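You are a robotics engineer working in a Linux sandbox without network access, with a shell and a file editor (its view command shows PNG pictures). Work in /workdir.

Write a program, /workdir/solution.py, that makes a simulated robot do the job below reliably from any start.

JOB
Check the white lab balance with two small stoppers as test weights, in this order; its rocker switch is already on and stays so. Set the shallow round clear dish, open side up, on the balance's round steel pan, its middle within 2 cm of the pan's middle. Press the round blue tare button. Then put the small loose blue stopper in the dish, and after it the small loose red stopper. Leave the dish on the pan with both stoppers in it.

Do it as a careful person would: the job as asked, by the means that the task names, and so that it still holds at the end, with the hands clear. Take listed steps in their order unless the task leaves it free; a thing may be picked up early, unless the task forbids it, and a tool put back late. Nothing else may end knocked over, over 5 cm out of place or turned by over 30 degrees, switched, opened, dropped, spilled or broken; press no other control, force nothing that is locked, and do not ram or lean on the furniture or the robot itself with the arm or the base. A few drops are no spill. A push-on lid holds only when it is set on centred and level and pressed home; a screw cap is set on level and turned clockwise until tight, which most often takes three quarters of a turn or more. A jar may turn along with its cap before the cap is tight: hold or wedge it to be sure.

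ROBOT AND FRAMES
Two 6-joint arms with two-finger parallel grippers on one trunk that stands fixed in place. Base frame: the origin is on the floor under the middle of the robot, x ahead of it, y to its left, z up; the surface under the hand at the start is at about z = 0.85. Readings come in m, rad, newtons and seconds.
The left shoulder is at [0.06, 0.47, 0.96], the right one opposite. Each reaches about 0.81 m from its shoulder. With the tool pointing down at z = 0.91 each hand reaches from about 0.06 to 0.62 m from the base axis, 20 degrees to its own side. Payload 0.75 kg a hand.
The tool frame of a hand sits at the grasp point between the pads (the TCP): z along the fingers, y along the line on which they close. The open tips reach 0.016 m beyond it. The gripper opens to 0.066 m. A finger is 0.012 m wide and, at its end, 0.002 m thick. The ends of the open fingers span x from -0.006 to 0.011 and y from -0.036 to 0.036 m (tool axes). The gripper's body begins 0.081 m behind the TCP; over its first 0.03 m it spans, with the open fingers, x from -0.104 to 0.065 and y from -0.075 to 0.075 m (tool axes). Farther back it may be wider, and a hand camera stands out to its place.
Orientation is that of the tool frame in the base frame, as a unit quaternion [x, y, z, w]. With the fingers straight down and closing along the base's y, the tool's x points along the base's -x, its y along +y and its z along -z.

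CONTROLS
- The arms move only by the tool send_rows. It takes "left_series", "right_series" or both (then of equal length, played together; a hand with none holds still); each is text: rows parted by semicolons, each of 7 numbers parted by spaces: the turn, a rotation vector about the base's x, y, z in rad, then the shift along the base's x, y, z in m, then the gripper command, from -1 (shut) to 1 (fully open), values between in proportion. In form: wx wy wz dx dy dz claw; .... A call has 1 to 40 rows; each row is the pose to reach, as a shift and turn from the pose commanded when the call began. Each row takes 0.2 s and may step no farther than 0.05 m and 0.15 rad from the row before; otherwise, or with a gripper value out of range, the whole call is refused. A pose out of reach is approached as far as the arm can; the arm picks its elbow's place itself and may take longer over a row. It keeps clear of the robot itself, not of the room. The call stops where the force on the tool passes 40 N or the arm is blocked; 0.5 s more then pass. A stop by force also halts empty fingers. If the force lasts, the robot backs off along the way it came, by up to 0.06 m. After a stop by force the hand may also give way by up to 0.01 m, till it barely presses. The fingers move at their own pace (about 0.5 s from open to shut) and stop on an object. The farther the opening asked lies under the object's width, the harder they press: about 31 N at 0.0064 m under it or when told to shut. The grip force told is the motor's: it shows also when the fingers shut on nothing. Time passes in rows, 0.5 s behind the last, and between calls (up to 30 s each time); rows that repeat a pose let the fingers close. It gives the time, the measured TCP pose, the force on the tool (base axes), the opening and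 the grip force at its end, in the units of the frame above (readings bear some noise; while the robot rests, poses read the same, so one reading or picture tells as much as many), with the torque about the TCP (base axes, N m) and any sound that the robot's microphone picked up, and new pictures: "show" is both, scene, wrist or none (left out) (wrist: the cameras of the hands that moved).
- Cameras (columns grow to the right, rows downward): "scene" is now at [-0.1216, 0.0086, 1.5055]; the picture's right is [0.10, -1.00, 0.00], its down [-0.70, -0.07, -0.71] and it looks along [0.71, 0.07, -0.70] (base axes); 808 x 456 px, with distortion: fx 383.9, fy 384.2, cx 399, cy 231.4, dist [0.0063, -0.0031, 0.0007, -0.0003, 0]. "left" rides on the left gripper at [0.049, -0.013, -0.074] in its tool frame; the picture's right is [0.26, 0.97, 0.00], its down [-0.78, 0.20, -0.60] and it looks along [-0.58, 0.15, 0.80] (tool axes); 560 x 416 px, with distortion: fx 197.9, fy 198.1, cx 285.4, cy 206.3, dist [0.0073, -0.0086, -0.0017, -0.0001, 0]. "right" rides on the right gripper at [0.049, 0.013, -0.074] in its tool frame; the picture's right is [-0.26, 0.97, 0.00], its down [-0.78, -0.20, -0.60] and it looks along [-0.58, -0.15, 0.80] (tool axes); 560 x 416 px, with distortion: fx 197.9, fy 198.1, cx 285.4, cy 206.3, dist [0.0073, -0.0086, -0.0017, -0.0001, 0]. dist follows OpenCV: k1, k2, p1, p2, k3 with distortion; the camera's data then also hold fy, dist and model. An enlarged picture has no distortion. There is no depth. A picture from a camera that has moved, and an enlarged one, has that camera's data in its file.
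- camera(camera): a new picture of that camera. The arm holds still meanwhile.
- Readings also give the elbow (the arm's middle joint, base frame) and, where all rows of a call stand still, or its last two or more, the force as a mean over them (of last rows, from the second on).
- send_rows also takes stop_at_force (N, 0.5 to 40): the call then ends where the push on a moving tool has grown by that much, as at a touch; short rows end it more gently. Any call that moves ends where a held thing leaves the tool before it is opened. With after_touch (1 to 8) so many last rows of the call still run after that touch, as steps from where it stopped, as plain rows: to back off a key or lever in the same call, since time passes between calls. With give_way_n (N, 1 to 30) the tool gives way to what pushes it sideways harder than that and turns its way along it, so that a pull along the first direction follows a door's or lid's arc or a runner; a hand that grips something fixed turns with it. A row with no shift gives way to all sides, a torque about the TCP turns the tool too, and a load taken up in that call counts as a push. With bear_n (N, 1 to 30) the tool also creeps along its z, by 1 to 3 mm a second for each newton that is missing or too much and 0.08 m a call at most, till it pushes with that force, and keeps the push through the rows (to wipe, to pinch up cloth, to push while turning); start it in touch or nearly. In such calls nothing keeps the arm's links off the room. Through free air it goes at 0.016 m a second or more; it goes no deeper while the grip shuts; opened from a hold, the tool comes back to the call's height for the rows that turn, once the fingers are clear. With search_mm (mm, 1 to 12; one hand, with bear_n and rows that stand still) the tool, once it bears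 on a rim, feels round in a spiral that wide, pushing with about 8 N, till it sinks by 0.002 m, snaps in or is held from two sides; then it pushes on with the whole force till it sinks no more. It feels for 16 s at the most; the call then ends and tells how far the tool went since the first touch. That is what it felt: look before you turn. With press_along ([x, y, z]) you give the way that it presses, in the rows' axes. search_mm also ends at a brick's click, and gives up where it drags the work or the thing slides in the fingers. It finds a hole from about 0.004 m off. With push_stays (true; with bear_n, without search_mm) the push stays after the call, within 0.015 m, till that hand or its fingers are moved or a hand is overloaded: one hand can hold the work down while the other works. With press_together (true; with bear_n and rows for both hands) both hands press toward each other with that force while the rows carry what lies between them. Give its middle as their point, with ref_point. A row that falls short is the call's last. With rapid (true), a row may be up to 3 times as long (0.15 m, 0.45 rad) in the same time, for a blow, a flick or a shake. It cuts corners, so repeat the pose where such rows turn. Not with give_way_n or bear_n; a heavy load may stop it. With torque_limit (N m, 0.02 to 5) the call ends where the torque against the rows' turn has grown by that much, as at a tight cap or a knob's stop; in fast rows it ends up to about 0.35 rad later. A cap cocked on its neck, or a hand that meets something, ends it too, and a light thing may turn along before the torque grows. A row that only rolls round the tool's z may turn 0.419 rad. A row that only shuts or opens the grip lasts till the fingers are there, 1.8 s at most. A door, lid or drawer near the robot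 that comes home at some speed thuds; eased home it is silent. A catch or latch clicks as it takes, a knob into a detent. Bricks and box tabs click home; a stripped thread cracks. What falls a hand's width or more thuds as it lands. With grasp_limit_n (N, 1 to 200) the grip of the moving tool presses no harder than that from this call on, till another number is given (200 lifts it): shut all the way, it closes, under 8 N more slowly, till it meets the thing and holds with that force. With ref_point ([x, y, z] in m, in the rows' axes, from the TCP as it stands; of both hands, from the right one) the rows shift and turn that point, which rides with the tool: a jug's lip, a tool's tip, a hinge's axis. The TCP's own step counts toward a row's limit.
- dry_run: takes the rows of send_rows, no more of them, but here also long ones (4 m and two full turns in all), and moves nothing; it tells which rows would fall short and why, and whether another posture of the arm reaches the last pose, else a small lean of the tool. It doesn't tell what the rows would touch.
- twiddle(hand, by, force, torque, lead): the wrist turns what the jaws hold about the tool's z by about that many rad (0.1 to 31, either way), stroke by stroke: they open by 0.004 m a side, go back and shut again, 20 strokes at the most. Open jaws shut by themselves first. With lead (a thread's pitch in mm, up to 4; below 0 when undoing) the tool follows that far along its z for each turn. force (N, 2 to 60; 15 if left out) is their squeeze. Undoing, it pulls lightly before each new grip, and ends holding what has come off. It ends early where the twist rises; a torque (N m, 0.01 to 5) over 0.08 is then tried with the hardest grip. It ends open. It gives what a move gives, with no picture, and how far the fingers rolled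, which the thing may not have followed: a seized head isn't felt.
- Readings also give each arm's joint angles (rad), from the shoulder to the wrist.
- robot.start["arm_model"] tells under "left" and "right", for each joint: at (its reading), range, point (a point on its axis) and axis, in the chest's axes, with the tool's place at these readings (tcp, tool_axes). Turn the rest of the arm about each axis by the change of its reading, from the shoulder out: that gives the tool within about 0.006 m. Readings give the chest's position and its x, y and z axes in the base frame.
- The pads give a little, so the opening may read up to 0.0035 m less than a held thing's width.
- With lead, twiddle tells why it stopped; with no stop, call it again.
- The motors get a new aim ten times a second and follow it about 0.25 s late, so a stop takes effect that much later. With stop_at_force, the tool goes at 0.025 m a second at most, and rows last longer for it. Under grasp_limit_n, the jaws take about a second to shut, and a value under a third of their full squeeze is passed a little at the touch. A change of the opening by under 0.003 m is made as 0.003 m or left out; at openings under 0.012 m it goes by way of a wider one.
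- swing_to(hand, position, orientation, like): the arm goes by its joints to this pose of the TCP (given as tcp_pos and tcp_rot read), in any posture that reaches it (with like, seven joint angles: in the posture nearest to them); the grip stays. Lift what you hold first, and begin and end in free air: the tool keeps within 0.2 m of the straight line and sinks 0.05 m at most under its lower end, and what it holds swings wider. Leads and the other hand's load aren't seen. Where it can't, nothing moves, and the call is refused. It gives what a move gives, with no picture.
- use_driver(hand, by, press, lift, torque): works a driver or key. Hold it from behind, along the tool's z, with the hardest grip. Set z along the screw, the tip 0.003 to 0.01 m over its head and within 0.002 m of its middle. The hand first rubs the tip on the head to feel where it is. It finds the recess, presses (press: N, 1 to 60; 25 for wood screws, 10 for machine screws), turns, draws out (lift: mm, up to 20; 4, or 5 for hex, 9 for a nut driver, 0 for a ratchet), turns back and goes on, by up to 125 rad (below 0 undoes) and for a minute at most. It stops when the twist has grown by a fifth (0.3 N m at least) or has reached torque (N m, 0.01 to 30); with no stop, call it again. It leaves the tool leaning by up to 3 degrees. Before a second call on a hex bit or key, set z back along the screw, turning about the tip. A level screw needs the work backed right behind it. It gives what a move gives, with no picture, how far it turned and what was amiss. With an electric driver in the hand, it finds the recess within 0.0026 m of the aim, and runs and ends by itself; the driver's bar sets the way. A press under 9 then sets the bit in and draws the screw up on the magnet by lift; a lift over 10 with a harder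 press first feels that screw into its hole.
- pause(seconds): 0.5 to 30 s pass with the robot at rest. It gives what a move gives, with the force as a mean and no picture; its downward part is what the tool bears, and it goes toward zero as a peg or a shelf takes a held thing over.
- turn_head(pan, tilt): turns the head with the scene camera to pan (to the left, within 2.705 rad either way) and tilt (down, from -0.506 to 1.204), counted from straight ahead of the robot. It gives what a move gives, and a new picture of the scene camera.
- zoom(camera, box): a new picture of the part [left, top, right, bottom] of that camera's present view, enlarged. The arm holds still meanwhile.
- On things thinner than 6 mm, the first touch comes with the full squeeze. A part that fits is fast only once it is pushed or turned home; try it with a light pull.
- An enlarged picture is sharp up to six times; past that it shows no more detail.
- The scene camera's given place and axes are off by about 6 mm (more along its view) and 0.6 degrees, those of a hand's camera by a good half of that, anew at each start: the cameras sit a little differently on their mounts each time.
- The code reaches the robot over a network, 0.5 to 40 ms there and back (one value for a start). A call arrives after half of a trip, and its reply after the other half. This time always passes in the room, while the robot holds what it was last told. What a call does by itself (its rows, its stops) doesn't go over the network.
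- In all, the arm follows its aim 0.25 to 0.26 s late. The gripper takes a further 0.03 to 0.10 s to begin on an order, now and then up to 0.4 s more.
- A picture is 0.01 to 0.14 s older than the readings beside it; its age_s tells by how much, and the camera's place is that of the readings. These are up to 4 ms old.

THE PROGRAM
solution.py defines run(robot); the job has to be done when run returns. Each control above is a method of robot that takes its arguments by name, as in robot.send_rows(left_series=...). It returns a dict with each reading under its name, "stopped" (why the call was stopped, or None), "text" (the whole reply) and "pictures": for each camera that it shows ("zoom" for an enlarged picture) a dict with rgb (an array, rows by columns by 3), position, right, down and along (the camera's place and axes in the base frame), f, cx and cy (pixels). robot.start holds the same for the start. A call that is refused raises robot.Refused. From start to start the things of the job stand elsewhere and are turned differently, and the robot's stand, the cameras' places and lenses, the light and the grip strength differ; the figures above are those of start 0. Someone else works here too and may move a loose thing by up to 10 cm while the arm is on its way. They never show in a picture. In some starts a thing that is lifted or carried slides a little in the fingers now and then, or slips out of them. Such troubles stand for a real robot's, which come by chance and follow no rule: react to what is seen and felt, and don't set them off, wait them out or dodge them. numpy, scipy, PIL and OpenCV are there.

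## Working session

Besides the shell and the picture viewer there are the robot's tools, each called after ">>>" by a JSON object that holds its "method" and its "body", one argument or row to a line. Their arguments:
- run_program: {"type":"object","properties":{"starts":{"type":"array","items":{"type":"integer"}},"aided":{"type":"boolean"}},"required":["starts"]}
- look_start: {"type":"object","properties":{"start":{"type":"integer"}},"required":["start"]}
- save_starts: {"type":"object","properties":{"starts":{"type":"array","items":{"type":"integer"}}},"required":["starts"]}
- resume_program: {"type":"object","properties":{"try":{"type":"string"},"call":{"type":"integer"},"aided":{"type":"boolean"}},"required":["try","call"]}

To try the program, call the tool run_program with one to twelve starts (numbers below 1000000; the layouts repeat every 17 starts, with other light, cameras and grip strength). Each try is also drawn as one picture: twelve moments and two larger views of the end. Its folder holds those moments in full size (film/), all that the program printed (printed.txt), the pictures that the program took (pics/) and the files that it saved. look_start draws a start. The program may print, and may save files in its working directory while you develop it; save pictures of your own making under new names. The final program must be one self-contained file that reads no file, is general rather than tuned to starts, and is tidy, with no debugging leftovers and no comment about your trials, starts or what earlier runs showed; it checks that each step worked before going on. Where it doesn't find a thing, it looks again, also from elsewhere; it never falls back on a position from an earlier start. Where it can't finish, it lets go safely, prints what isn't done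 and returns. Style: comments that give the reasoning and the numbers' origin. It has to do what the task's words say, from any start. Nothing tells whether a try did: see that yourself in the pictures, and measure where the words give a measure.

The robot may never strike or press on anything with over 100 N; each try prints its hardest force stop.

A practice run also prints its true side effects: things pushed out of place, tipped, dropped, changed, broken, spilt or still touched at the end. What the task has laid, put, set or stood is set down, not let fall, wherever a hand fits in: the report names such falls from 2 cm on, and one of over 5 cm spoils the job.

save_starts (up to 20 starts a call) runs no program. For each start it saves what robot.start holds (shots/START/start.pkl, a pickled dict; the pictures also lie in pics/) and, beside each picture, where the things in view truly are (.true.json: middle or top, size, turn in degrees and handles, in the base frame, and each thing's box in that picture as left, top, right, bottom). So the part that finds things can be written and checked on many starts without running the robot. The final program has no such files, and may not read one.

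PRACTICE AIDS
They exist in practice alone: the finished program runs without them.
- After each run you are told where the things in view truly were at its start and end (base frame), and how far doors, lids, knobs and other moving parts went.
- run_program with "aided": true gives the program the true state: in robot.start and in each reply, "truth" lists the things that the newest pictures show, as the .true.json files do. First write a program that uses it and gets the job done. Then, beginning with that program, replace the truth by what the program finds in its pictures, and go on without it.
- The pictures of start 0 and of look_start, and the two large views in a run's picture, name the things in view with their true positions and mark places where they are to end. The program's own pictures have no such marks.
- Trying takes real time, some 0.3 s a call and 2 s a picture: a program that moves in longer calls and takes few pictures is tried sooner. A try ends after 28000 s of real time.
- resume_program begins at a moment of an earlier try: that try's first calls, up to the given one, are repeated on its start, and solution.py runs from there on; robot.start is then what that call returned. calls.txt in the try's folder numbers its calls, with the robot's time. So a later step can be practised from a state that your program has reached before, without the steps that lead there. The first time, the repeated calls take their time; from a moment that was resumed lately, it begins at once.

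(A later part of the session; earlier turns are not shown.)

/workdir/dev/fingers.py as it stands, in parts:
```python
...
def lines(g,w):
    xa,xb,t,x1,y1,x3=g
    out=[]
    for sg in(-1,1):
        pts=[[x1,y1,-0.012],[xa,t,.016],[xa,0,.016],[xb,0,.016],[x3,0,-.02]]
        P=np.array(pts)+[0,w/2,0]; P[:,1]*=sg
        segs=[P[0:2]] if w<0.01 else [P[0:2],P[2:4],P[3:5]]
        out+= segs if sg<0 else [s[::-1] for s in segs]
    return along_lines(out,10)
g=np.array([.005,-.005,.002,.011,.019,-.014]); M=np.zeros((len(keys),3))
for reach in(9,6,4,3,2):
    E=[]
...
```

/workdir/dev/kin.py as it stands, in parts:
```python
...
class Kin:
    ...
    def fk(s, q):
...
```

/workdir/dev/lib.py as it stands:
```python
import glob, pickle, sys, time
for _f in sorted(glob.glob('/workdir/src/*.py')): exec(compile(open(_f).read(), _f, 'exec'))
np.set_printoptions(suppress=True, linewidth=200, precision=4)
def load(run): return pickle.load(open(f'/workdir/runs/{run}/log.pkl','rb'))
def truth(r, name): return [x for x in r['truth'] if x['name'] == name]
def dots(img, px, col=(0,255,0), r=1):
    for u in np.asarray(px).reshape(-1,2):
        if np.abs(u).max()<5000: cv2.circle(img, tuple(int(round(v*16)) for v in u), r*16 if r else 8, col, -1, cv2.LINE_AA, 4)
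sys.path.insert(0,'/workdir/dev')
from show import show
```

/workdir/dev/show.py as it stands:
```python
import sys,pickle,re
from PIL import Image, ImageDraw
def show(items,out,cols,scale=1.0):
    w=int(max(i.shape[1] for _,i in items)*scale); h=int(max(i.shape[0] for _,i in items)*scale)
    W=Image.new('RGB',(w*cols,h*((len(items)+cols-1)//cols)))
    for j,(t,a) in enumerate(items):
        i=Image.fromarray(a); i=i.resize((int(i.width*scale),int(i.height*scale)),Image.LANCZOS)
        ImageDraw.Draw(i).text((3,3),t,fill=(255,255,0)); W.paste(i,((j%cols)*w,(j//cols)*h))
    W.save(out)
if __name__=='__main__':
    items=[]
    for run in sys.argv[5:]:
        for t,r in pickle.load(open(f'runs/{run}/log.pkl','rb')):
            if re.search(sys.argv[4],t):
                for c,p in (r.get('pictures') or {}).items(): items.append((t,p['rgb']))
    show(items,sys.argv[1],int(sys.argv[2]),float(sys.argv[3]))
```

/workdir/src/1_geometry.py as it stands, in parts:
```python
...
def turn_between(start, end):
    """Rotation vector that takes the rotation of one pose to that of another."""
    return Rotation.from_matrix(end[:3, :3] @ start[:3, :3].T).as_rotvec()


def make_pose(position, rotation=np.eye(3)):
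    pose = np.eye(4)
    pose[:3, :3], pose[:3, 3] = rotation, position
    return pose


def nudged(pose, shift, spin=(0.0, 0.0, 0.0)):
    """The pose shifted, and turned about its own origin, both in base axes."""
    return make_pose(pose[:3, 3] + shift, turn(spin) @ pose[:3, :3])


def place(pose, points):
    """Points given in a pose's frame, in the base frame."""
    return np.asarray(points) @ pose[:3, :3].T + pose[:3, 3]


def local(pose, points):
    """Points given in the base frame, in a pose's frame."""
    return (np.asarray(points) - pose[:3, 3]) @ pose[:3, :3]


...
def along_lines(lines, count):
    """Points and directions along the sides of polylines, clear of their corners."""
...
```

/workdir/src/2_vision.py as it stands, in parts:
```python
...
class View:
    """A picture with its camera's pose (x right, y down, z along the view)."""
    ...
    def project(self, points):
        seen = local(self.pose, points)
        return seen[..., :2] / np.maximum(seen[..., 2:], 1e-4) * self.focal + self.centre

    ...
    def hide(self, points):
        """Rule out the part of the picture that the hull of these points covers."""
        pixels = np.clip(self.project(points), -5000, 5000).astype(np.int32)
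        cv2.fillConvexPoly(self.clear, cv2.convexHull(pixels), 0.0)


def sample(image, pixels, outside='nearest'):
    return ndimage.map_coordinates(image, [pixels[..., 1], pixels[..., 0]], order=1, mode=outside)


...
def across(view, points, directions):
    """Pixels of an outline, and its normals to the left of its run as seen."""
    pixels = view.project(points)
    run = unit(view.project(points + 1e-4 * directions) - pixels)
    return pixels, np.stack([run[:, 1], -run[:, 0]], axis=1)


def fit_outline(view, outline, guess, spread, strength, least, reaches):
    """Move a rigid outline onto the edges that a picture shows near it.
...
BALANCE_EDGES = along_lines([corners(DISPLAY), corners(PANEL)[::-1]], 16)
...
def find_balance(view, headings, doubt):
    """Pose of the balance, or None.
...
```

View /tmp/a.png

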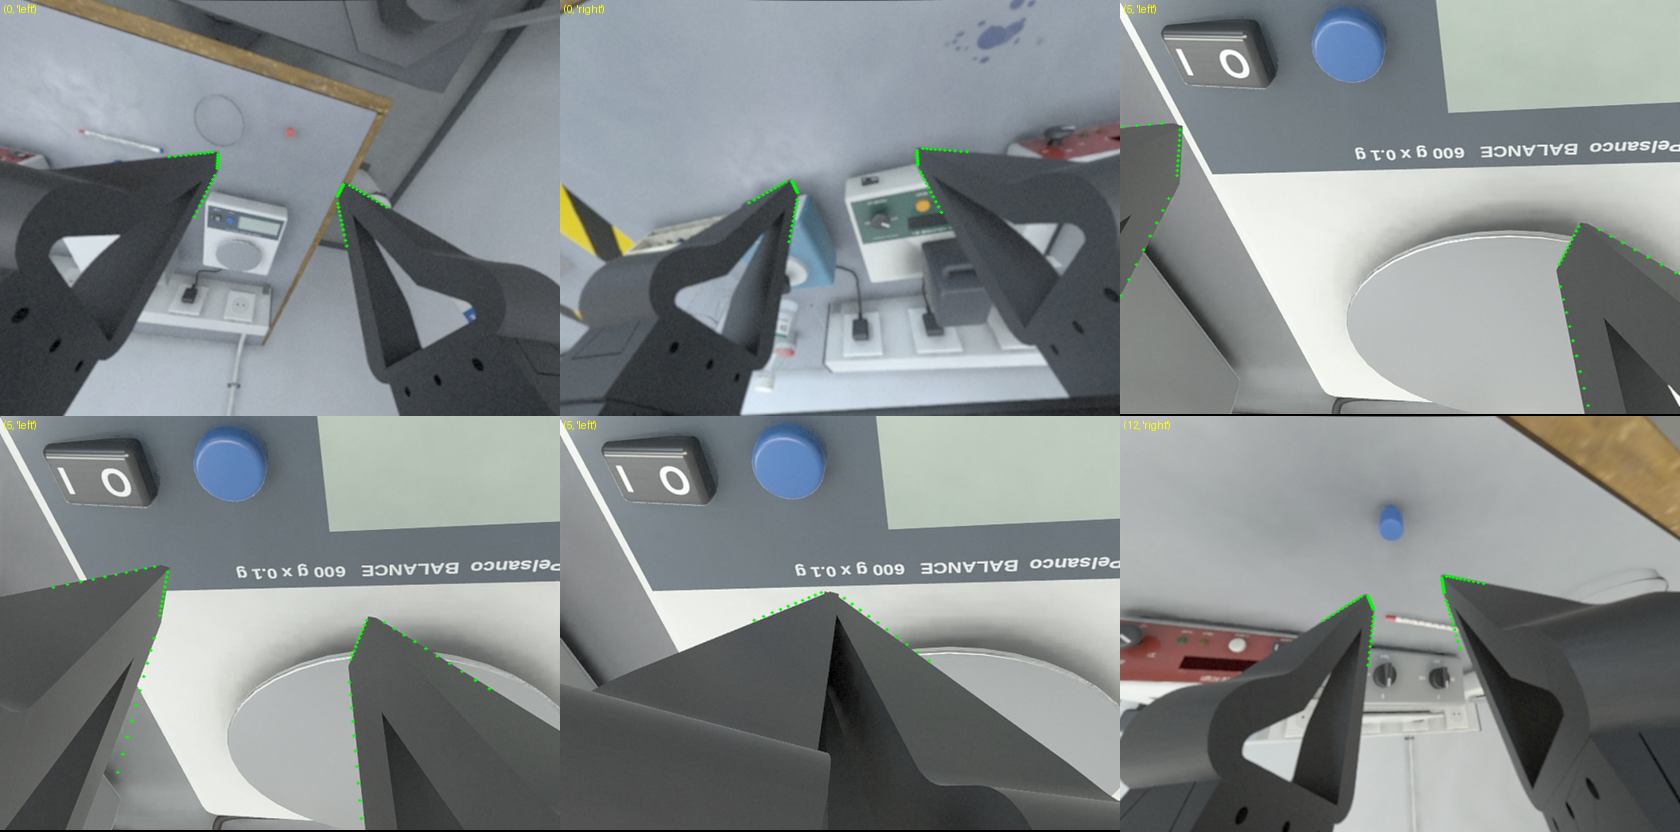

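```bash
cd /workdir; python3 - <<'EOF'
s=open('dev/fingers.py').read()
s=s.replace("xa,xb,t,x1,y1,x3=g","xa,xb,t,x1,y1,x3,y0,y3=g").replace("[xa,0,.016],[xb,0,.016],[x3,0,-.02]","[xa,y0,.016],[xb,y0,.016],[x3,y3,-.02]")
s=s.replace("g=np.array([.005,-.005,.002,.011,.019,-.014]); M=np.zeros((len(keys),3))","""g=np.array([.0079,-.0024,.0004,.0136,.0125,-.008,0,0]); M=np.zeros((len(keys),3))
grid=np.array(list(itertools.product(np.arange(-.007,.0071,.001),repeat=3)))
for j,k in enumerate(keys):
    _,v,w=[x for x in items if x[0]==k][0]
    P,D=lines(g,w); px,n=across(v,P,D); px=v.project(P+grid[:,None])
    M[j]=grid[np.minimum(sample(v.light,px+1.5*n)-sample(v.light,px-1.5*n),.6).mean(1).argmax()]
""").replace("(9,6,4,3,2)","(3,2,2)").replace("x[:6]","x[:8]").replace("x[6:]","x[8:]")
open('dev/fingers.py','w').write(s)
EOF
python3 dev/fingers.py | tail -8
```

```text
 [ 0.      0.      0.      1.    ]]
3 [  7.9528  -2.2191   0.6258  13.6304  12.8161 -12.5364   0.0469   2.3855] 0.2656247946338962 [-0.0658 -0.3959  0.5455] [2.626  2.1237 3.3711]
2 [  7.8584  -2.108    0.9641  13.5095  13.2791 -14.8117  -0.0534   3.4037] 0.21740598630812774 [ 0.0056 -0.3914  0.2315] [2.6315 2.1247 3.3665]
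2 [  7.8425  -2.1119   1.0128  13.5198  13.2479 -15.0234  -0.0574   3.5112] 0.09848782291758613 [ 0.0055 -0.3941  0.2345] [2.6322 2.1258 3.3776]
[[ 0.   1.   2.   3.   4.   5.   6.   7.   8.   9.  10.  11.  12.  13.  14.  15.  16. ]
 [-2.2 -2.8 -1.5 -2.6  0.7 -0.6  2.2 -0.9 -0.7  3.2 -4.4 -2.2  3.6  2.4  0.6 -1.4  4.3]
 [-2.2  1.8  0.  -2.3 -4.  -1.3 -0.5 -3.8  3.2  0.1  1.6  1.7 -2.4 -3.1 -0.  -2.   1.9]
 [ 1.9  0.4 -1.4  6.5  0.9  0.4 -0.4  0.5 -1.8 -1.5  2.3  1.8  1.5  0.   0.7  1.3 -4.4]]
```

```bash
cd /workdir; python3 - <<'EOF'
s=open('src/2_vision.py').read()
s+='''# ---------------------------------------------------------------- the fingers

# In the tool's frame, with y counted outwards from the pad; measured in the hand
# cameras' pictures. The tip's middle lies 3 mm to the camera's side of the TCP.
TIP = np.array([0.003, 0.0, 0.016])
FINGER_EDGES = [[(0.0135, 0.0132, -0.012), (0.0078, 0.001, 0.016)],
                [(0.0078, 0.0, 0.016), (-0.0021, 0.0, 0.016), (-0.015, 0.0035, -0.02)]]
FINGER_WEDGE = [(0.0085, -0.0007, 0.017), (-0.003, -0.0007, 0.017), (0.0085, 0.002, 0.017),
                (0.019, 0.0, -0.035), (0.019, 0.025, -0.035), (-0.02, 0.002, -0.035), (-0.02, 0.025, -0.035)]
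FINGER_ROOT = [(x, y, z) for x, z in ((0.019, -0.022), (0.022, -0.055), (-0.04, -0.055), (-0.02, -0.022))
               for y in (0.003, 0.036)]


def on_finger(points, side, opening):
    return (np.asarray(points) + [0, opening / 2, 0]) * [1, side, 1]


def find_fingers(view, tool, opening):
    """Where the open fingers appear to be, as a shift from the tool's pose, or None."""
    lines = [on_finger(line, side, opening)[::-side] for side in (-1, 1) for line in FINGER_EDGES]
    points, directions = outline = along_lines(lines, 12)
    # The camera sits up to 8 mm off its place: try all shifts for dark-against-light edges.
    shifts = np.array(list(itertools.product(np.arange(-0.009, 0.0091, 0.001), repeat=3)))
    _, normals = across(view, place(tool, points), directions @ tool[:3, :3].T)
    pixels = view.project(place(tool, points) + shifts[:, None])
    gap = 0.0008 * view.focal[0] / 0.1
    contrast = sample(view.light, pixels + gap * normals) - sample(view.light, pixels - gap * normals)
    guess = nudged(tool, shifts[np.minimum(contrast, 0.6).mean(axis=1).argmax()])
    pose, share = fit_outline(view, outline, guess, [0.004] * 3 + [1e-5] * 3, step_strength, 0.2, (5, 3, 2))
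    return local(tool, pose[:3, 3]) if share > 0.6 else None


'''
open('src/2_vision.py','w').write(s)
EOF
cat > /tmp/a.py <<'EOF'
exec(open('/workdir/dev/lib.py').read())
from kin import Kin
def tool(r,h): return make_pose(r[h+'_tcp_pos'],Rotation.from_quat(r[h+'_tcp_rot']).as_matrix())
allo={}; ims=[]
for i in(1,5,8,13):
    L=load(f'003_start{i}'); K=Kin(L[0][1],'left')
    for (t0,r0),(t,r) in zip(L,L[1:]):
        if t=='zoom fingers 1':
            m=find_fingers(View(r['pictures']['zoom']),tool(r0,'left'),r0['left_width']); print(i,'mount',-m*1000, -1000*find_fingers(View(L[0][1]['pictures']['left']),tool(L[0][1],'left'),0.066))
    out=[];n=0
    for t,r in L:
        if t not in('cal','hys'): continue
        T=tool(r,'left'); v=View(r['pictures']['left']); v.pose=nudged(v.pose,-T[:3,:3]@m)
        for sd in(-1,1):
            for part in(FINGER_WEDGE,FINGER_ROOT): v.hide(place(T,on_finger(part,sd,r['left_width'])))
        t0=time.time(); B=find_balance(v,np.arange(-.21,.22,.07),(0.015,0.07)); n+=1
        if i==8 and n<=6:
            im=(v.rgb*(.6+.4*v.clear[...,None])).astype(np.uint8); im[...,0]+=(40*(1-v.clear)).astype(np.uint8)
            if B is not None: dots(im,v.project(place(B,BALANCE_EDGES[0])))
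            ims.append((t,im))
        if B is None: continue
        C=make_pose([.51,.226,.902])@np.linalg.inv(B); Tt=C@T
        q=np.array(r['left_joint angles'])[K.idx]
        out.append((q,T,Tt[:3,3]-T[:3,3],turn_between(T,Tt),K.fk(q)[2],np.linalg.norm(v.origin-B[:3,3])))
    print(i,len(out),'of',n,'%.2f'%(time.time()-t0)); allo[i]=out
    use=[o for o in out if o[5]<.22]
    W=np.r_[[1/.001]*3,[1/.007]*3]
    for name,f in dict(dq=lambda o:o[4],dq_b=lambda o:np.c_[o[4],np.eye(6)[:,:3]],toolrot_b=lambda o:np.c_[np.eye(6)[:,:3],np.r_[np.zeros((3,3)),o[1][:3,:3]]],
                       dq_b_tool=lambda o:np.c_[o[4],np.eye(6)[:,:3],np.r_[o[1][:3,:3],np.zeros((3,3))]]).items():
        A=np.vstack([f(o)*W[:,None] for o in use]); y=np.concatenate([np.r_[o[2],o[3]]*W for o in use])
        x=np.linalg.lstsq(A,y,rcond=None)[0]; e=((A@x-y).reshape(-1,6)/W)
        print('   %-10s'%name,len(use),'rms mm',(e[:,:3].std(0)*1000).round(1),'deg',np.degrees(e[:,3:].std(0)).round(2),'x',(x*1000).round(0))
show(ims,'/tmp/a.png',3,.8)
EOF
python3 /tmp/a.py
```

```text
1 mount [ 3.0908 -1.926  -1.1282] [ 3.0631 -1.6074 -0.414 ]
1 21 of 34 0.03
   dq         14 rms mm [1.6 1.8 1.8] deg [0.54 0.26 0.57] x [-29. -53.  65.  94. -69.  43.]
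   dq_b       14 rms mm [0.6 1.7 1.6] deg [0.5  0.27 0.44] x [-17. -30.   6.  91. -36.  55.  -5.   9.  -8.]
   toolrot_b  14 rms mm [1.2 2.2 1.3] deg [0.66 2.02 0.91] x [  -5.    0.    6.   82.  -40. -110.]
   dq_b_tool  14 rms mm [0.8 1.2 1.5] deg [0.49 0.27 0.41] x [-17. -31.  -4.  91. -26.  54.  -2.   9. -11.   3.  -1.  -1.]
5 mount [ 0.8347  0.5093 -1.151 ] [ 1.2725  0.9115 -0.8001]
5 20 of 34 0.03
   dq         15 rms mm [0.9 1.1 1.2] deg [0.25 0.3  0.24] x [-21. -32.  40.  52. -35.  15.]
   dq_b       15 rms mm [0.5 1.2 1.1] deg [0.23 0.31 0.17] x [-11. -39.  27.  51. -16.  24.   3.   4.  -7.]
   toolrot_b  15 rms mm [1.  1.4 1.2] deg [0.35 1.23 0.59] x [ -3.   3.   3.  44. -14. -55.]
   dq_b_tool  15 rms mm [0.6 0.9 0.9] deg [0.23 0.31 0.15] x [-11. -39.  18.  50.  -6.  25.   5.   3. -13.   1.   0.  -4.]
8 mount [ 0.8933 -3.3356  1.2753] [ 0.9984 -2.9422  1.7338]
8 23 of 34 0.03
   dq         15 rms mm [1.1 1.2 2.2] deg [0.28 0.33 0.22] x [ 18. -24.  30. -47. -30. -19.]
   dq_b       15 rms mm [0.9 1.3 2. ] deg [0.26 0.36 0.16] x [ 27. -36.  18. -48.  -6. -11.   4.   3.  -9.]
   toolrot_b  15 rms mm [1.1 1.6 2.7] deg [0.49 0.56 0.6 ] x [ -2.   1.   3. -25. -34.  55.]
   dq_b_tool  15 rms mm [0.9 1.2 1.9] deg [0.27 0.35 0.16] x [ 24. -35.   3. -48.   9. -15.   5.   2. -19.   1.  -1.  -5.]
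13 mount [-2.6862  2.1395 -0.4378] [-2.3347  2.2736 -0.6113]
13 20 of 34 0.03
   dq         14 rms mm [0.8 1.3 1.9] deg [0.5  0.54 0.25] x [ 15.  -3.   3. -54.  12.   3.]
   dq_b       14 rms mm [0.8 1.5 1.6] deg [0.49 0.56 0.22] x [ 21. -26.  18. -55.  20.   9.   6.  -0.  -6.]
   toolrot_b  14 rms mm [0.8 1.3 2.7] deg [0.55 0.72 0.77] x [ -2.   3.   0. -43.  -4.  34.]
   dq_b_tool  14 rms mm [0.7 1.  1.2] deg [0.49 0.56 0.17] x [ 19. -29.  -3. -55.  44.   7.  10.  -1. -21.   2.  -1.  -9.]
```

View /tmp/a.png

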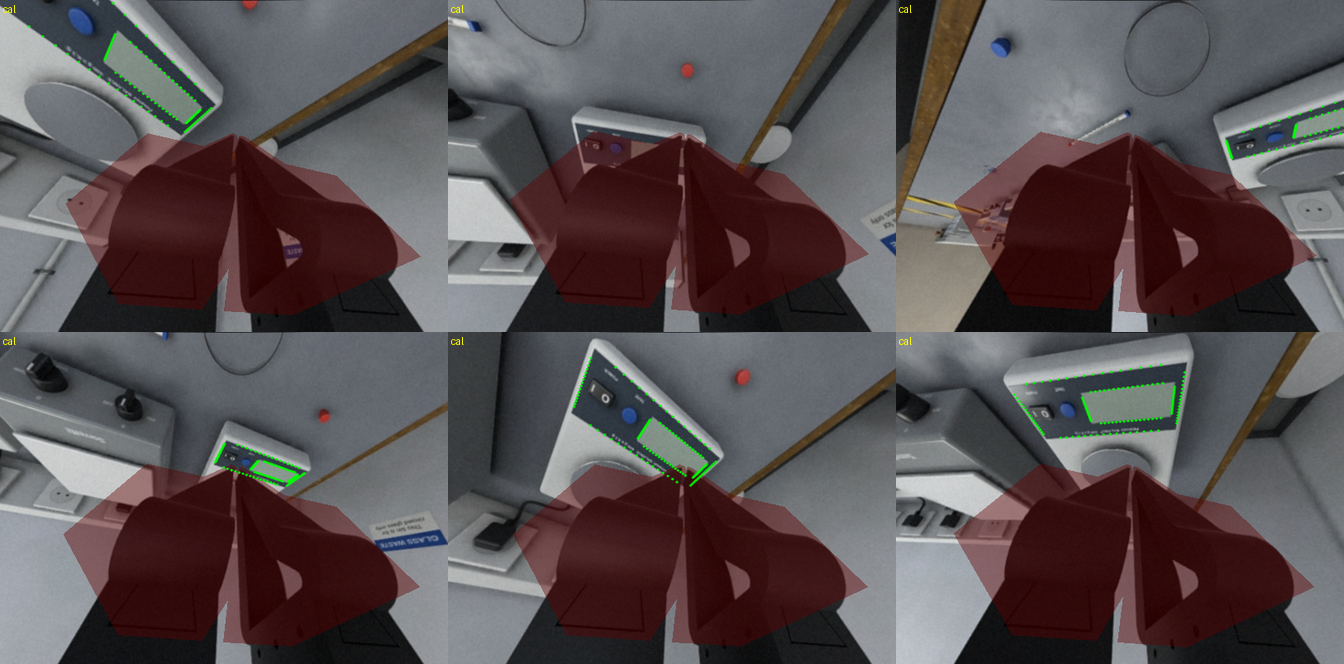

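```bash
cd /workdir; ls; ls src dev runs; cat src/1_geometry.py
```

```text
dev
pics
runs
shots
solution.py
src
start0
dev:
base.py
cal.py
fingers.py
kin.py
lib.py
mont.py
pnp.py
show.py

runs:
002_start1
003_start1
003_start13
003_start5
003_start8
004_start12
004_start5

src:
1_geometry.py
2_vision.py
"""Check the lab balance: dish on the pan, tare, blue stopper in, red stopper in.

The head camera surveys the bench before every step; what it sees decides the next
step, so a thing that was moved or has slipped is simply fetched again. The arms are
soft and their readings are off by degrees, so every grip, press and setting down is
steered by the hand's own camera, against things of known size.

Units: metres, radians, newtons. A pose is a 4 x 4 matrix in the base frame.
"""
import itertools
import math
from dataclasses import dataclass

import cv2
import numpy as np
from scipy import ndimage
from scipy.spatial.transform import Rotation

# ---------------------------------------------------------------- sizes of the things

BENCH = 0.85                # height of the work surface, from the robot's description

# The dish is 88 mm wide and 14 mm high; its rim shows as a dark line just inside.
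DISH_RADIUS, DISH_HEIGHT, DISH_FLOOR = 0.0434, 0.014, 0.0015

# A stopper is 19 mm long: a 14 mm head with rounded edges on a 9 mm plug. The list
# gives (height, radius) of its outline's corners, from the middle of the head.
STOPPER_OUTLINE = [(0.0058, 0.0061), (0.0049, 0.0069), (-0.0049, 0.0069),
                   (-0.0058, 0.0061), (-0.0128, 0.0043)]
STOPPER_RADIUS = 0.007

# The balance in its own frame: origin on its top face under the tare button's middle,
# x to its back, y to its left. Rectangles are (x from, x to, y from, y to), measured
# on enlarged pictures of it.
BALANCE_TOP = BENCH + 0.052
BODY = (-0.035, 0.185, -0.056, 0.124)
PANEL = (-0.028, 0.039, -0.051, 0.119)
DISPLAY = (-0.0135, 0.0225, 0.020, 0.112)
BUTTON_TOP = np.array([0.0, 0.0, 0.005])
PAN_TOP = np.array([0.110, 0.034, 0.011])
PAN_RADIUS = 0.058

UP = np.array([0.0, 0.0, 1.0])


class Setback(Exception):
    """A step did not work out; the next survey shows how to go on."""


# ---------------------------------------------------------------- geometry

def turn(vector):
    """Rotation matrix of a rotation vector."""
    return cv2.Rodrigues(np.asarray(vector, float))[0]


def turn_between(start, end):
    """Rotation vector that takes the rotation of one pose to that of another."""
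    return Rotation.from_matrix(end[:3, :3] @ start[:3, :3].T).as_rotvec()


def make_pose(position, rotation=np.eye(3)):
    pose = np.eye(4)
    pose[:3, :3], pose[:3, 3] = rotation, position
    return pose


def nudged(pose, shift, spin=(0.0, 0.0, 0.0)):
    """The pose shifted, and turned about its own origin, both in base axes."""
    return make_pose(pose[:3, 3] + shift, turn(spin) @ pose[:3, :3])


def place(pose, points):
    """Points given in a pose's frame, in the base frame."""
    return np.asarray(points) @ pose[:3, :3].T + pose[:3, 3]


def local(pose, points):
    """Points given in the base frame, in a pose's frame."""
    return (np.asarray(points) - pose[:3, 3]) @ pose[:3, :3]


def unit(vectors):
    return vectors / np.maximum(np.linalg.norm(vectors, axis=-1, keepdims=True), 1e-12)


def flat_distance(a, b):
    return float(np.linalg.norm(np.subtract(a[:2], b[:2])))


def circle(count):
    """Unit vectors round the z axis."""
    angles = np.arange(count) * 2 * math.pi / count
    return np.stack([np.cos(angles), np.sin(angles), np.zeros(count)], axis=1)


def within(rectangle, points, margin=0.0):
    x0, x1, y0, y1 = rectangle
    x, y = points[..., 0], points[..., 1]
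    return (x > x0 - margin) & (x < x1 + margin) & (y > y0 - margin) & (y < y1 + margin)


def corners(rectangle):
    """A rectangle's corners, anticlockwise from above, the first one repeated."""
    x0, x1, y0, y1 = rectangle
    return np.array([[x0, y0, 0], [x1, y0, 0], [x1, y1, 0], [x0, y1, 0], [x0, y0, 0]], float)


def along_lines(lines, count):
    """Points and directions along the sides of polylines, clear of their corners."""
    parts = np.linspace(0.12, 0.88, count)[:, None]
    sides = [(a, b) for line in lines for a, b in zip(line[:-1], line[1:])]
    return (np.vstack([a + parts * (b - a) for a, b in sides]),
            np.vstack([np.tile(unit(b - a), (count, 1)) for a, b in sides]))
```

```bash
cd /workdir; cat src/2_vision.py
```

```text
# ---------------------------------------------------------------- pictures

class View:
    """A picture with its camera's pose (x right, y down, z along the view)."""

    def __init__(self, picture):
        self.rgb = picture['rgb']
        self.focal = np.array([picture['f'], picture.get('fy', picture['f'])])
        self.centre = np.array([picture['cx'], picture['cy']])
        if 'dist' in picture:
            lens = np.eye(3)
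            lens[:2, :2], lens[:2, 2] = np.diag(self.focal), self.centre
            self.rgb = cv2.undistort(self.rgb, lens, np.asarray(picture['dist'], float))
        axes = np.column_stack([picture[name] for name in ('right', 'down', 'along')])
        self.pose = make_pose(picture['position'], axes)
        self.size = np.array(self.rgb.shape[1::-1])
        # In log brightness an edge has the same contrast in any light; the 12 grey
        # levels added keep the grain of black areas from counting.
        self.light = np.log(self.rgb.astype(np.float32).mean(axis=2) + 12)
        self.clear = np.ones_like(self.light)       # 0 where the robot's fingers are

    @property
    def origin(self):
        return self.pose[:3, 3]

    def project(self, points):
        seen = local(self.pose, points)
        return seen[..., :2] / np.maximum(seen[..., 2:], 1e-4) * self.focal + self.centre

    def ray(self, pixels):
        flat = (np.asarray(pixels, float) - self.centre) / self.focal
        return unit(flat @ self.pose[:3, :2].T + self.pose[:3, 2])

    def on_level(self, pixels, height):
        ray = self.ray(pixels)
        return self.origin + ray * (height - self.origin[2]) / np.minimum(ray[..., 2:], -1e-3)

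    def shows(self, pixels):
        return sample(self.clear, pixels, outside='constant') > 0.99

    def hide(self, points):
        """Rule out the part of the picture that the hull of these points covers."""
        pixels = np.clip(self.project(points), -5000, 5000).astype(np.int32)
        cv2.fillConvexPoly(self.clear, cv2.convexHull(pixels), 0.0)


def sample(image, pixels, outside='nearest'):
    return ndimage.map_coordinates(image, [pixels[..., 1], pixels[..., 0]], order=1, mode=outside)


def step_strength(profiles):
    """Rise of brightness across an edge; the profiles have two samples per pixel."""
    return ndimage.gaussian_filter1d(profiles, 2.0, axis=-1, order=1) * 5


def line_strength(profiles):
    """How much darker a thin line is than both its sides, 3 pixels away."""
    smooth = ndimage.gaussian_filter1d(profiles, 1.4, axis=-1)
    return np.minimum(np.roll(smooth, 6, axis=-1), np.roll(smooth, -6, axis=-1)) - smooth


def across(view, points, directions):
    """Pixels of an outline, and its normals to the left of its run as seen."""
    pixels = view.project(points)
    run = unit(view.project(points + 1e-4 * directions) - pixels)
    return pixels, np.stack([run[:, 1], -run[:, 0]], axis=1)


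def fit_outline(view, outline, guess, spread, strength, least, reaches):
    """Move a rigid outline onto the edges that a picture shows near it.

    spread holds how far the guess may be off (three shifts, three turns); reaches are
    the pixels searched to either side, round by round. Returns the pose and the share
    of the outline's visible points that lie on an edge stronger than `least`.
    """
    points, directions = outline
    change = np.zeros(6)
    for reach in reaches:
        pose = nudged(guess, change[:3], change[3:])
        pixels, normals = across(view, place(pose, points), directions @ pose[:3, :3].T)
        steps = np.arange(-reach - 3, reach + 3.01, 0.5)
        probes = pixels[:, None] + steps[:, None] * normals[:, None]
        sideways = normals[:, None, ::-1] * [1, -1]
        profiles = np.mean([sample(view.light, probes + k * sideways) for k in (-1, 0, 1)], axis=0)
        response = strength(profiles)[:, 6:-6]
        visible = view.shows(pixels + 2 * normals) & view.shows(pixels - 2 * normals)
        found = visible & (response.max(axis=1) > least)
        if found.sum() < 0.2 * len(points):
            return guess, 0.0
        edges = (pixels + steps[6:-6][response.argmax(axis=1), None] * normals)[found]

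        def misses(trial):
            moved = place(nudged(guess, trial[:3], trial[3:]), points[found])
            return ((view.project(moved) - edges) * normals[found]).sum(axis=1)

        for _ in range(5):
            # Gauss-Newton with Cauchy weights, so that stray edges lose their say.
            miss = misses(change)
            slopes = np.stack([misses(change + d) - miss for d in np.eye(6) * 1e-5], axis=1) / 1e-5
            weighted = slopes.T / (1 + (miss / max(0.7, reach / 4)) ** 2)
            prior = 1 / np.square(spread)
            change -= np.linalg.solve(weighted @ slopes + np.diag(prior), weighted @ miss + prior * change)
    share = (np.abs(misses(change)) < 1.5).sum() / visible.sum()
    return nudged(guess, change[:3], change[3:]), share


def colour_blobs(view, colour):
    """Outlines (pixels) of the patches of strong blue or red.

    The ratio is about 0.55 on stoppers and button, and under 0.25 on the bench, its
    wooden edge and the balance's dark panel, in any light.
    """
    red, green, blue = cv2.GaussianBlur(view.rgb.astype(np.float32), (0, 0), 0.8).transpose(2, 0, 1)
    strong, weak = (blue, red) if colour == 'blue' else (red, green)
    mask = ((strong - weak) / (strong + weak + 12) > 0.34).astype(np.uint8)
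    outlines, _ = cv2.findContours(mask, cv2.RETR_EXTERNAL, cv2.CHAIN_APPROX_NONE)
    return [outline[:, 0].astype(np.float32) for outline in outlines if len(outline) >= 16]


def blob_middle(blob):
    moments = cv2.moments(cv2.convexHull(blob))
    return np.array([moments['m10'], moments['m01']]) / max(moments['m00'], 1e-6)


def blob_width(view, blob, point):
    """Diameter of a ball at this point that would cover as many pixels."""
    offset = local(view.pose, point)
    slant = offset[2] / np.linalg.norm(offset)
    area = cv2.contourArea(blob) + len(blob) / 2
    return 2 * math.sqrt(max(area * slant, 0.0) / math.pi) * offset[2] / view.focal[0]


# ---------------------------------------------------------------- the balance

# Both rectangles run so that their bright side lies to the left.
BALANCE_EDGES = along_lines([corners(DISPLAY), corners(PANEL)[::-1]], 16)


def balance_pattern():
    """Spots on the balance's top, and whether each is light: display, panel, white body."""
    x, y = np.meshgrid(np.arange(PANEL[0] + 0.003, PANEL[1] + 0.014, 0.005),
                       np.arange(PANEL[2] + 0.004, PANEL[3] - 0.002, 0.008))
    spots = np.stack([x.ravel(), y.ravel(), np.zeros(x.size)], axis=1)
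    return spots, (within(DISPLAY, spots) | ~within(PANEL, spots)).astype(float)


def find_balance(view, headings, doubt):
    """Pose of the balance, or None.

    Each blue patch of the right size is tried as the tare button, with the pattern of
    panel and display laid round it at the given headings. doubt is how far the
    camera's own pose may be off (shift, turn).
    """
    spots, lightness = balance_pattern()
    best, best_match = None, 0.5
    for blob in colour_blobs(view, 'blue'):
        button = view.on_level(blob_middle(blob), BALANCE_TOP + BUTTON_TOP[2] / 2)
        if not 0.010 < blob_width(view, blob, button) < 0.023:
            continue
        leans = (-doubt[1], 0.0, doubt[1]) if doubt[1] > 0.03 else (0.0,)
        ranges = (-doubt[0], 0.0, doubt[0]) if doubt[1] > 0.03 else (0.0,)
        for heading, roll, pitch, farther in itertools.product(headings, leans, leans, ranges):
            pose = make_pose(button - BUTTON_TOP / 2 + farther * unit(button - view.origin),
                             turn([roll, pitch, 0.0]) @ turn(heading * UP))
            pixels = view.project(place(pose, spots))
            seen = view.shows(pixels)
            if seen.mean() < 0.5 or np.ptp(lightness[seen]) == 0:
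                continue
            light = sample(view.light, pixels[seen])
            match = np.corrcoef(light, lightness[seen])[0, 1] if np.ptp(light) > 0 else 0.0
            if match > best_match:
                best, best_match = pose, match
    if best is None:
        return None
    reach = 0.006 * view.focal[0] / np.linalg.norm(best[:3, 3] - view.origin)      # 6 mm
    pose, share = fit_outline(view, BALANCE_EDGES, best, [doubt[0]] * 3 + [doubt[1]] * 2 + [0.1],
                              step_strength, 0.15, (round(reach), round(reach / 2), 2, 2))
    return pose if share > 0.6 else None


# ---------------------------------------------------------------- the dish

DISH_RIM = (DISH_RADIUS * circle(120), np.cross(UP, circle(120)))


def fit_dish(view, guess, doubt, reaches=(5, 3, 2, 2)):
    """Pose of the middle of the dish's rim, and the share of the rim that was seen."""
    return fit_outline(view, DISH_RIM, guess, [doubt[0]] * 3 + [doubt[1]] * 2 + [1e-3],
                       line_strength, 0.06, reaches)


def find_dish(view, around, extent, doubt):
    """Pose of a level dish's rim at the height of `around`, within `extent` of it, or None."""
    cell = 0.001
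    rim = round(DISH_RADIUS / cell)
    half = round(extent / cell)
    steps = np.arange(-half - rim, half + rim + 1) * cell
    grid = around + np.stack(np.broadcast_arrays(steps[:, None], steps, 0.0), axis=-1)
    pixels = view.project(grid)
    smooth = cv2.GaussianBlur(view.light, (0, 0), 0.8)
    lines = cv2.morphologyEx(smooth, cv2.MORPH_BLACKHAT, np.ones((5, 5), np.uint8))
    # Seen from above, the rim is a circle of known size. Each point of it votes with
    # its darkness, capped so that a few black marks cannot outvote a whole faint ring,
    # less that of the ground 5 mm inside, so that busy areas score nothing.
    lines = np.minimum(sample(cv2.dilate(lines, np.ones((2, 2), np.uint8)), pixels), 0.2) * view.shows(pixels)
    kernel = np.zeros((2 * rim + 1, 2 * rim + 1), np.float32)
    for radius, sign in ((rim, 1), (rim - 5, -1)):
        np.add.at(kernel, tuple(np.round(rim + radius * circle(360)[:, :2]).astype(int).T), sign / 360)
    votes = cv2.filter2D(lines.astype(np.float32), -1, kernel)[rim:-rim, rim:-rim]
    best, best_share = None, 0.55
    for _ in range(3):
        row, column = np.unravel_index(votes.argmax(), votes.shape)
        pose, share = fit_dish(view, make_pose(grid[row + rim, column + rim]), doubt)
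        if share > best_share:
            best, best_share = pose, share
        cv2.circle(votes, (int(column), int(row)), 4, -1.0, -1)
    return best


# ---------------------------------------------------------------- the stoppers

STOPPER_POINTS = np.vstack([radius * circle(32) + height * UP for height, radius in STOPPER_OUTLINE])


@dataclass
class Stopper:
    pose: np.ndarray        # origin in the middle of the head, z from plug to head
    misfit: float           # how far the seen outline is from the model's, in metres

    @property
    def lying(self):
        return abs(self.pose[2, 2]) < 0.5

    @property
    def depth(self):
        """How far its lowest point is under the middle of its head."""
        return -(STOPPER_POINTS @ self.pose[2, :3]).min()


def fit_stopper(view, blob, near):
    """The stopper whose outline is this patch; its size tells how far away it is.

    Outlines are compared by their extent in 24 directions. It is tried standing,
    upside down, and lying at eight headings.
    """
    directions = circle(24)[:, :2].T
    extent = (blob @ directions).max(axis=0) + 0.3      # border pixels lie just inside the edge
    pixel = local(view.pose, near)[2] / view.focal[0]

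    def fit(rotation, may_spin):
        def posed(trial):
            return make_pose(near + trial[:3], turn(trial[3] * may_spin * UP) @ rotation)

        def misses(trial):
            return (view.project(place(posed(trial), STOPPER_POINTS)) @ directions).max(axis=0) - extent

        change = np.zeros(4)
        for _ in range(6):
            miss = misses(change)
            slopes = np.stack([misses(change + d) - miss for d in np.eye(4) * 1e-5], axis=1) / 1e-5
            weighted = slopes.T / (1 + np.abs(miss))
            step = np.linalg.solve(weighted @ slopes + np.diag([1, 1, 1, 10]), weighted @ miss)
            change -= np.clip(step, [-0.05, -0.05, -0.05, -0.3], [0.05, 0.05, 0.05, 0.3])
        return Stopper(posed(change), np.abs(misses(change)).mean() * pixel)

    standing = fit(np.eye(3), False)
    if standing.misfit < 0.00015:
        return standing
    others = [fit(turn([math.pi, 0, 0]), False)]
    others += [fit(turn(k * math.pi / 4 * UP) @ turn([0, math.pi / 2, 0]), True) for k in range(8)]
    other = min(others, key=lambda stopper: stopper.misfit)
    return other if other.misfit < 0.6 * standing.misfit else standing


# ---------------------------------------------------------------- the fingers

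# In the tool's frame, with y counted outwards from the pad; measured in the hand
# cameras' pictures. The tip's middle lies 3 mm to the camera's side of the TCP.
TIP = np.array([0.003, 0.0, 0.016])
FINGER_EDGES = [[(0.0135, 0.0132, -0.012), (0.0078, 0.001, 0.016)],
                [(0.0078, 0.0, 0.016), (-0.0021, 0.0, 0.016), (-0.015, 0.0035, -0.02)]]
FINGER_WEDGE = [(0.0085, -0.0007, 0.017), (-0.003, -0.0007, 0.017), (0.0085, 0.002, 0.017),
                (0.019, 0.0, -0.035), (0.019, 0.025, -0.035), (-0.02, 0.002, -0.035), (-0.02, 0.025, -0.035)]
FINGER_ROOT = [(x, y, z) for x, z in ((0.019, -0.022), (0.022, -0.055), (-0.04, -0.055), (-0.02, -0.022))
               for y in (0.003, 0.036)]


def on_finger(points, side, opening):
    return (np.asarray(points) + [0, opening / 2, 0]) * [1, side, 1]


def find_fingers(view, tool, opening):
    """Where the open fingers appear to be, as a shift from the tool's pose, or None."""
    lines = [on_finger(line, side, opening)[::-side] for side in (-1, 1) for line in FINGER_EDGES]
    points, directions = outline = along_lines(lines, 12)
    # The camera sits up to 8 mm off its place: try all shifts for dark-against-light edges.
    shifts = np.array(list(itertools.product(np.arange(-0.009, 0.0091, 0.001), repeat=3)))
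    _, normals = across(view, place(tool, points), directions @ tool[:3, :3].T)
    pixels = view.project(place(tool, points) + shifts[:, None])
    gap = 0.0008 * view.focal[0] / 0.1
    contrast = sample(view.light, pixels + gap * normals) - sample(view.light, pixels - gap * normals)
    guess = nudged(tool, shifts[np.minimum(contrast, 0.6).mean(axis=1).argmax()])
    pose, share = fit_outline(view, outline, guess, [0.004] * 3 + [1e-5] * 3, step_strength, 0.2, (5, 3, 2))
    return local(tool, pose[:3, 3]) if share > 0.6 else None
```

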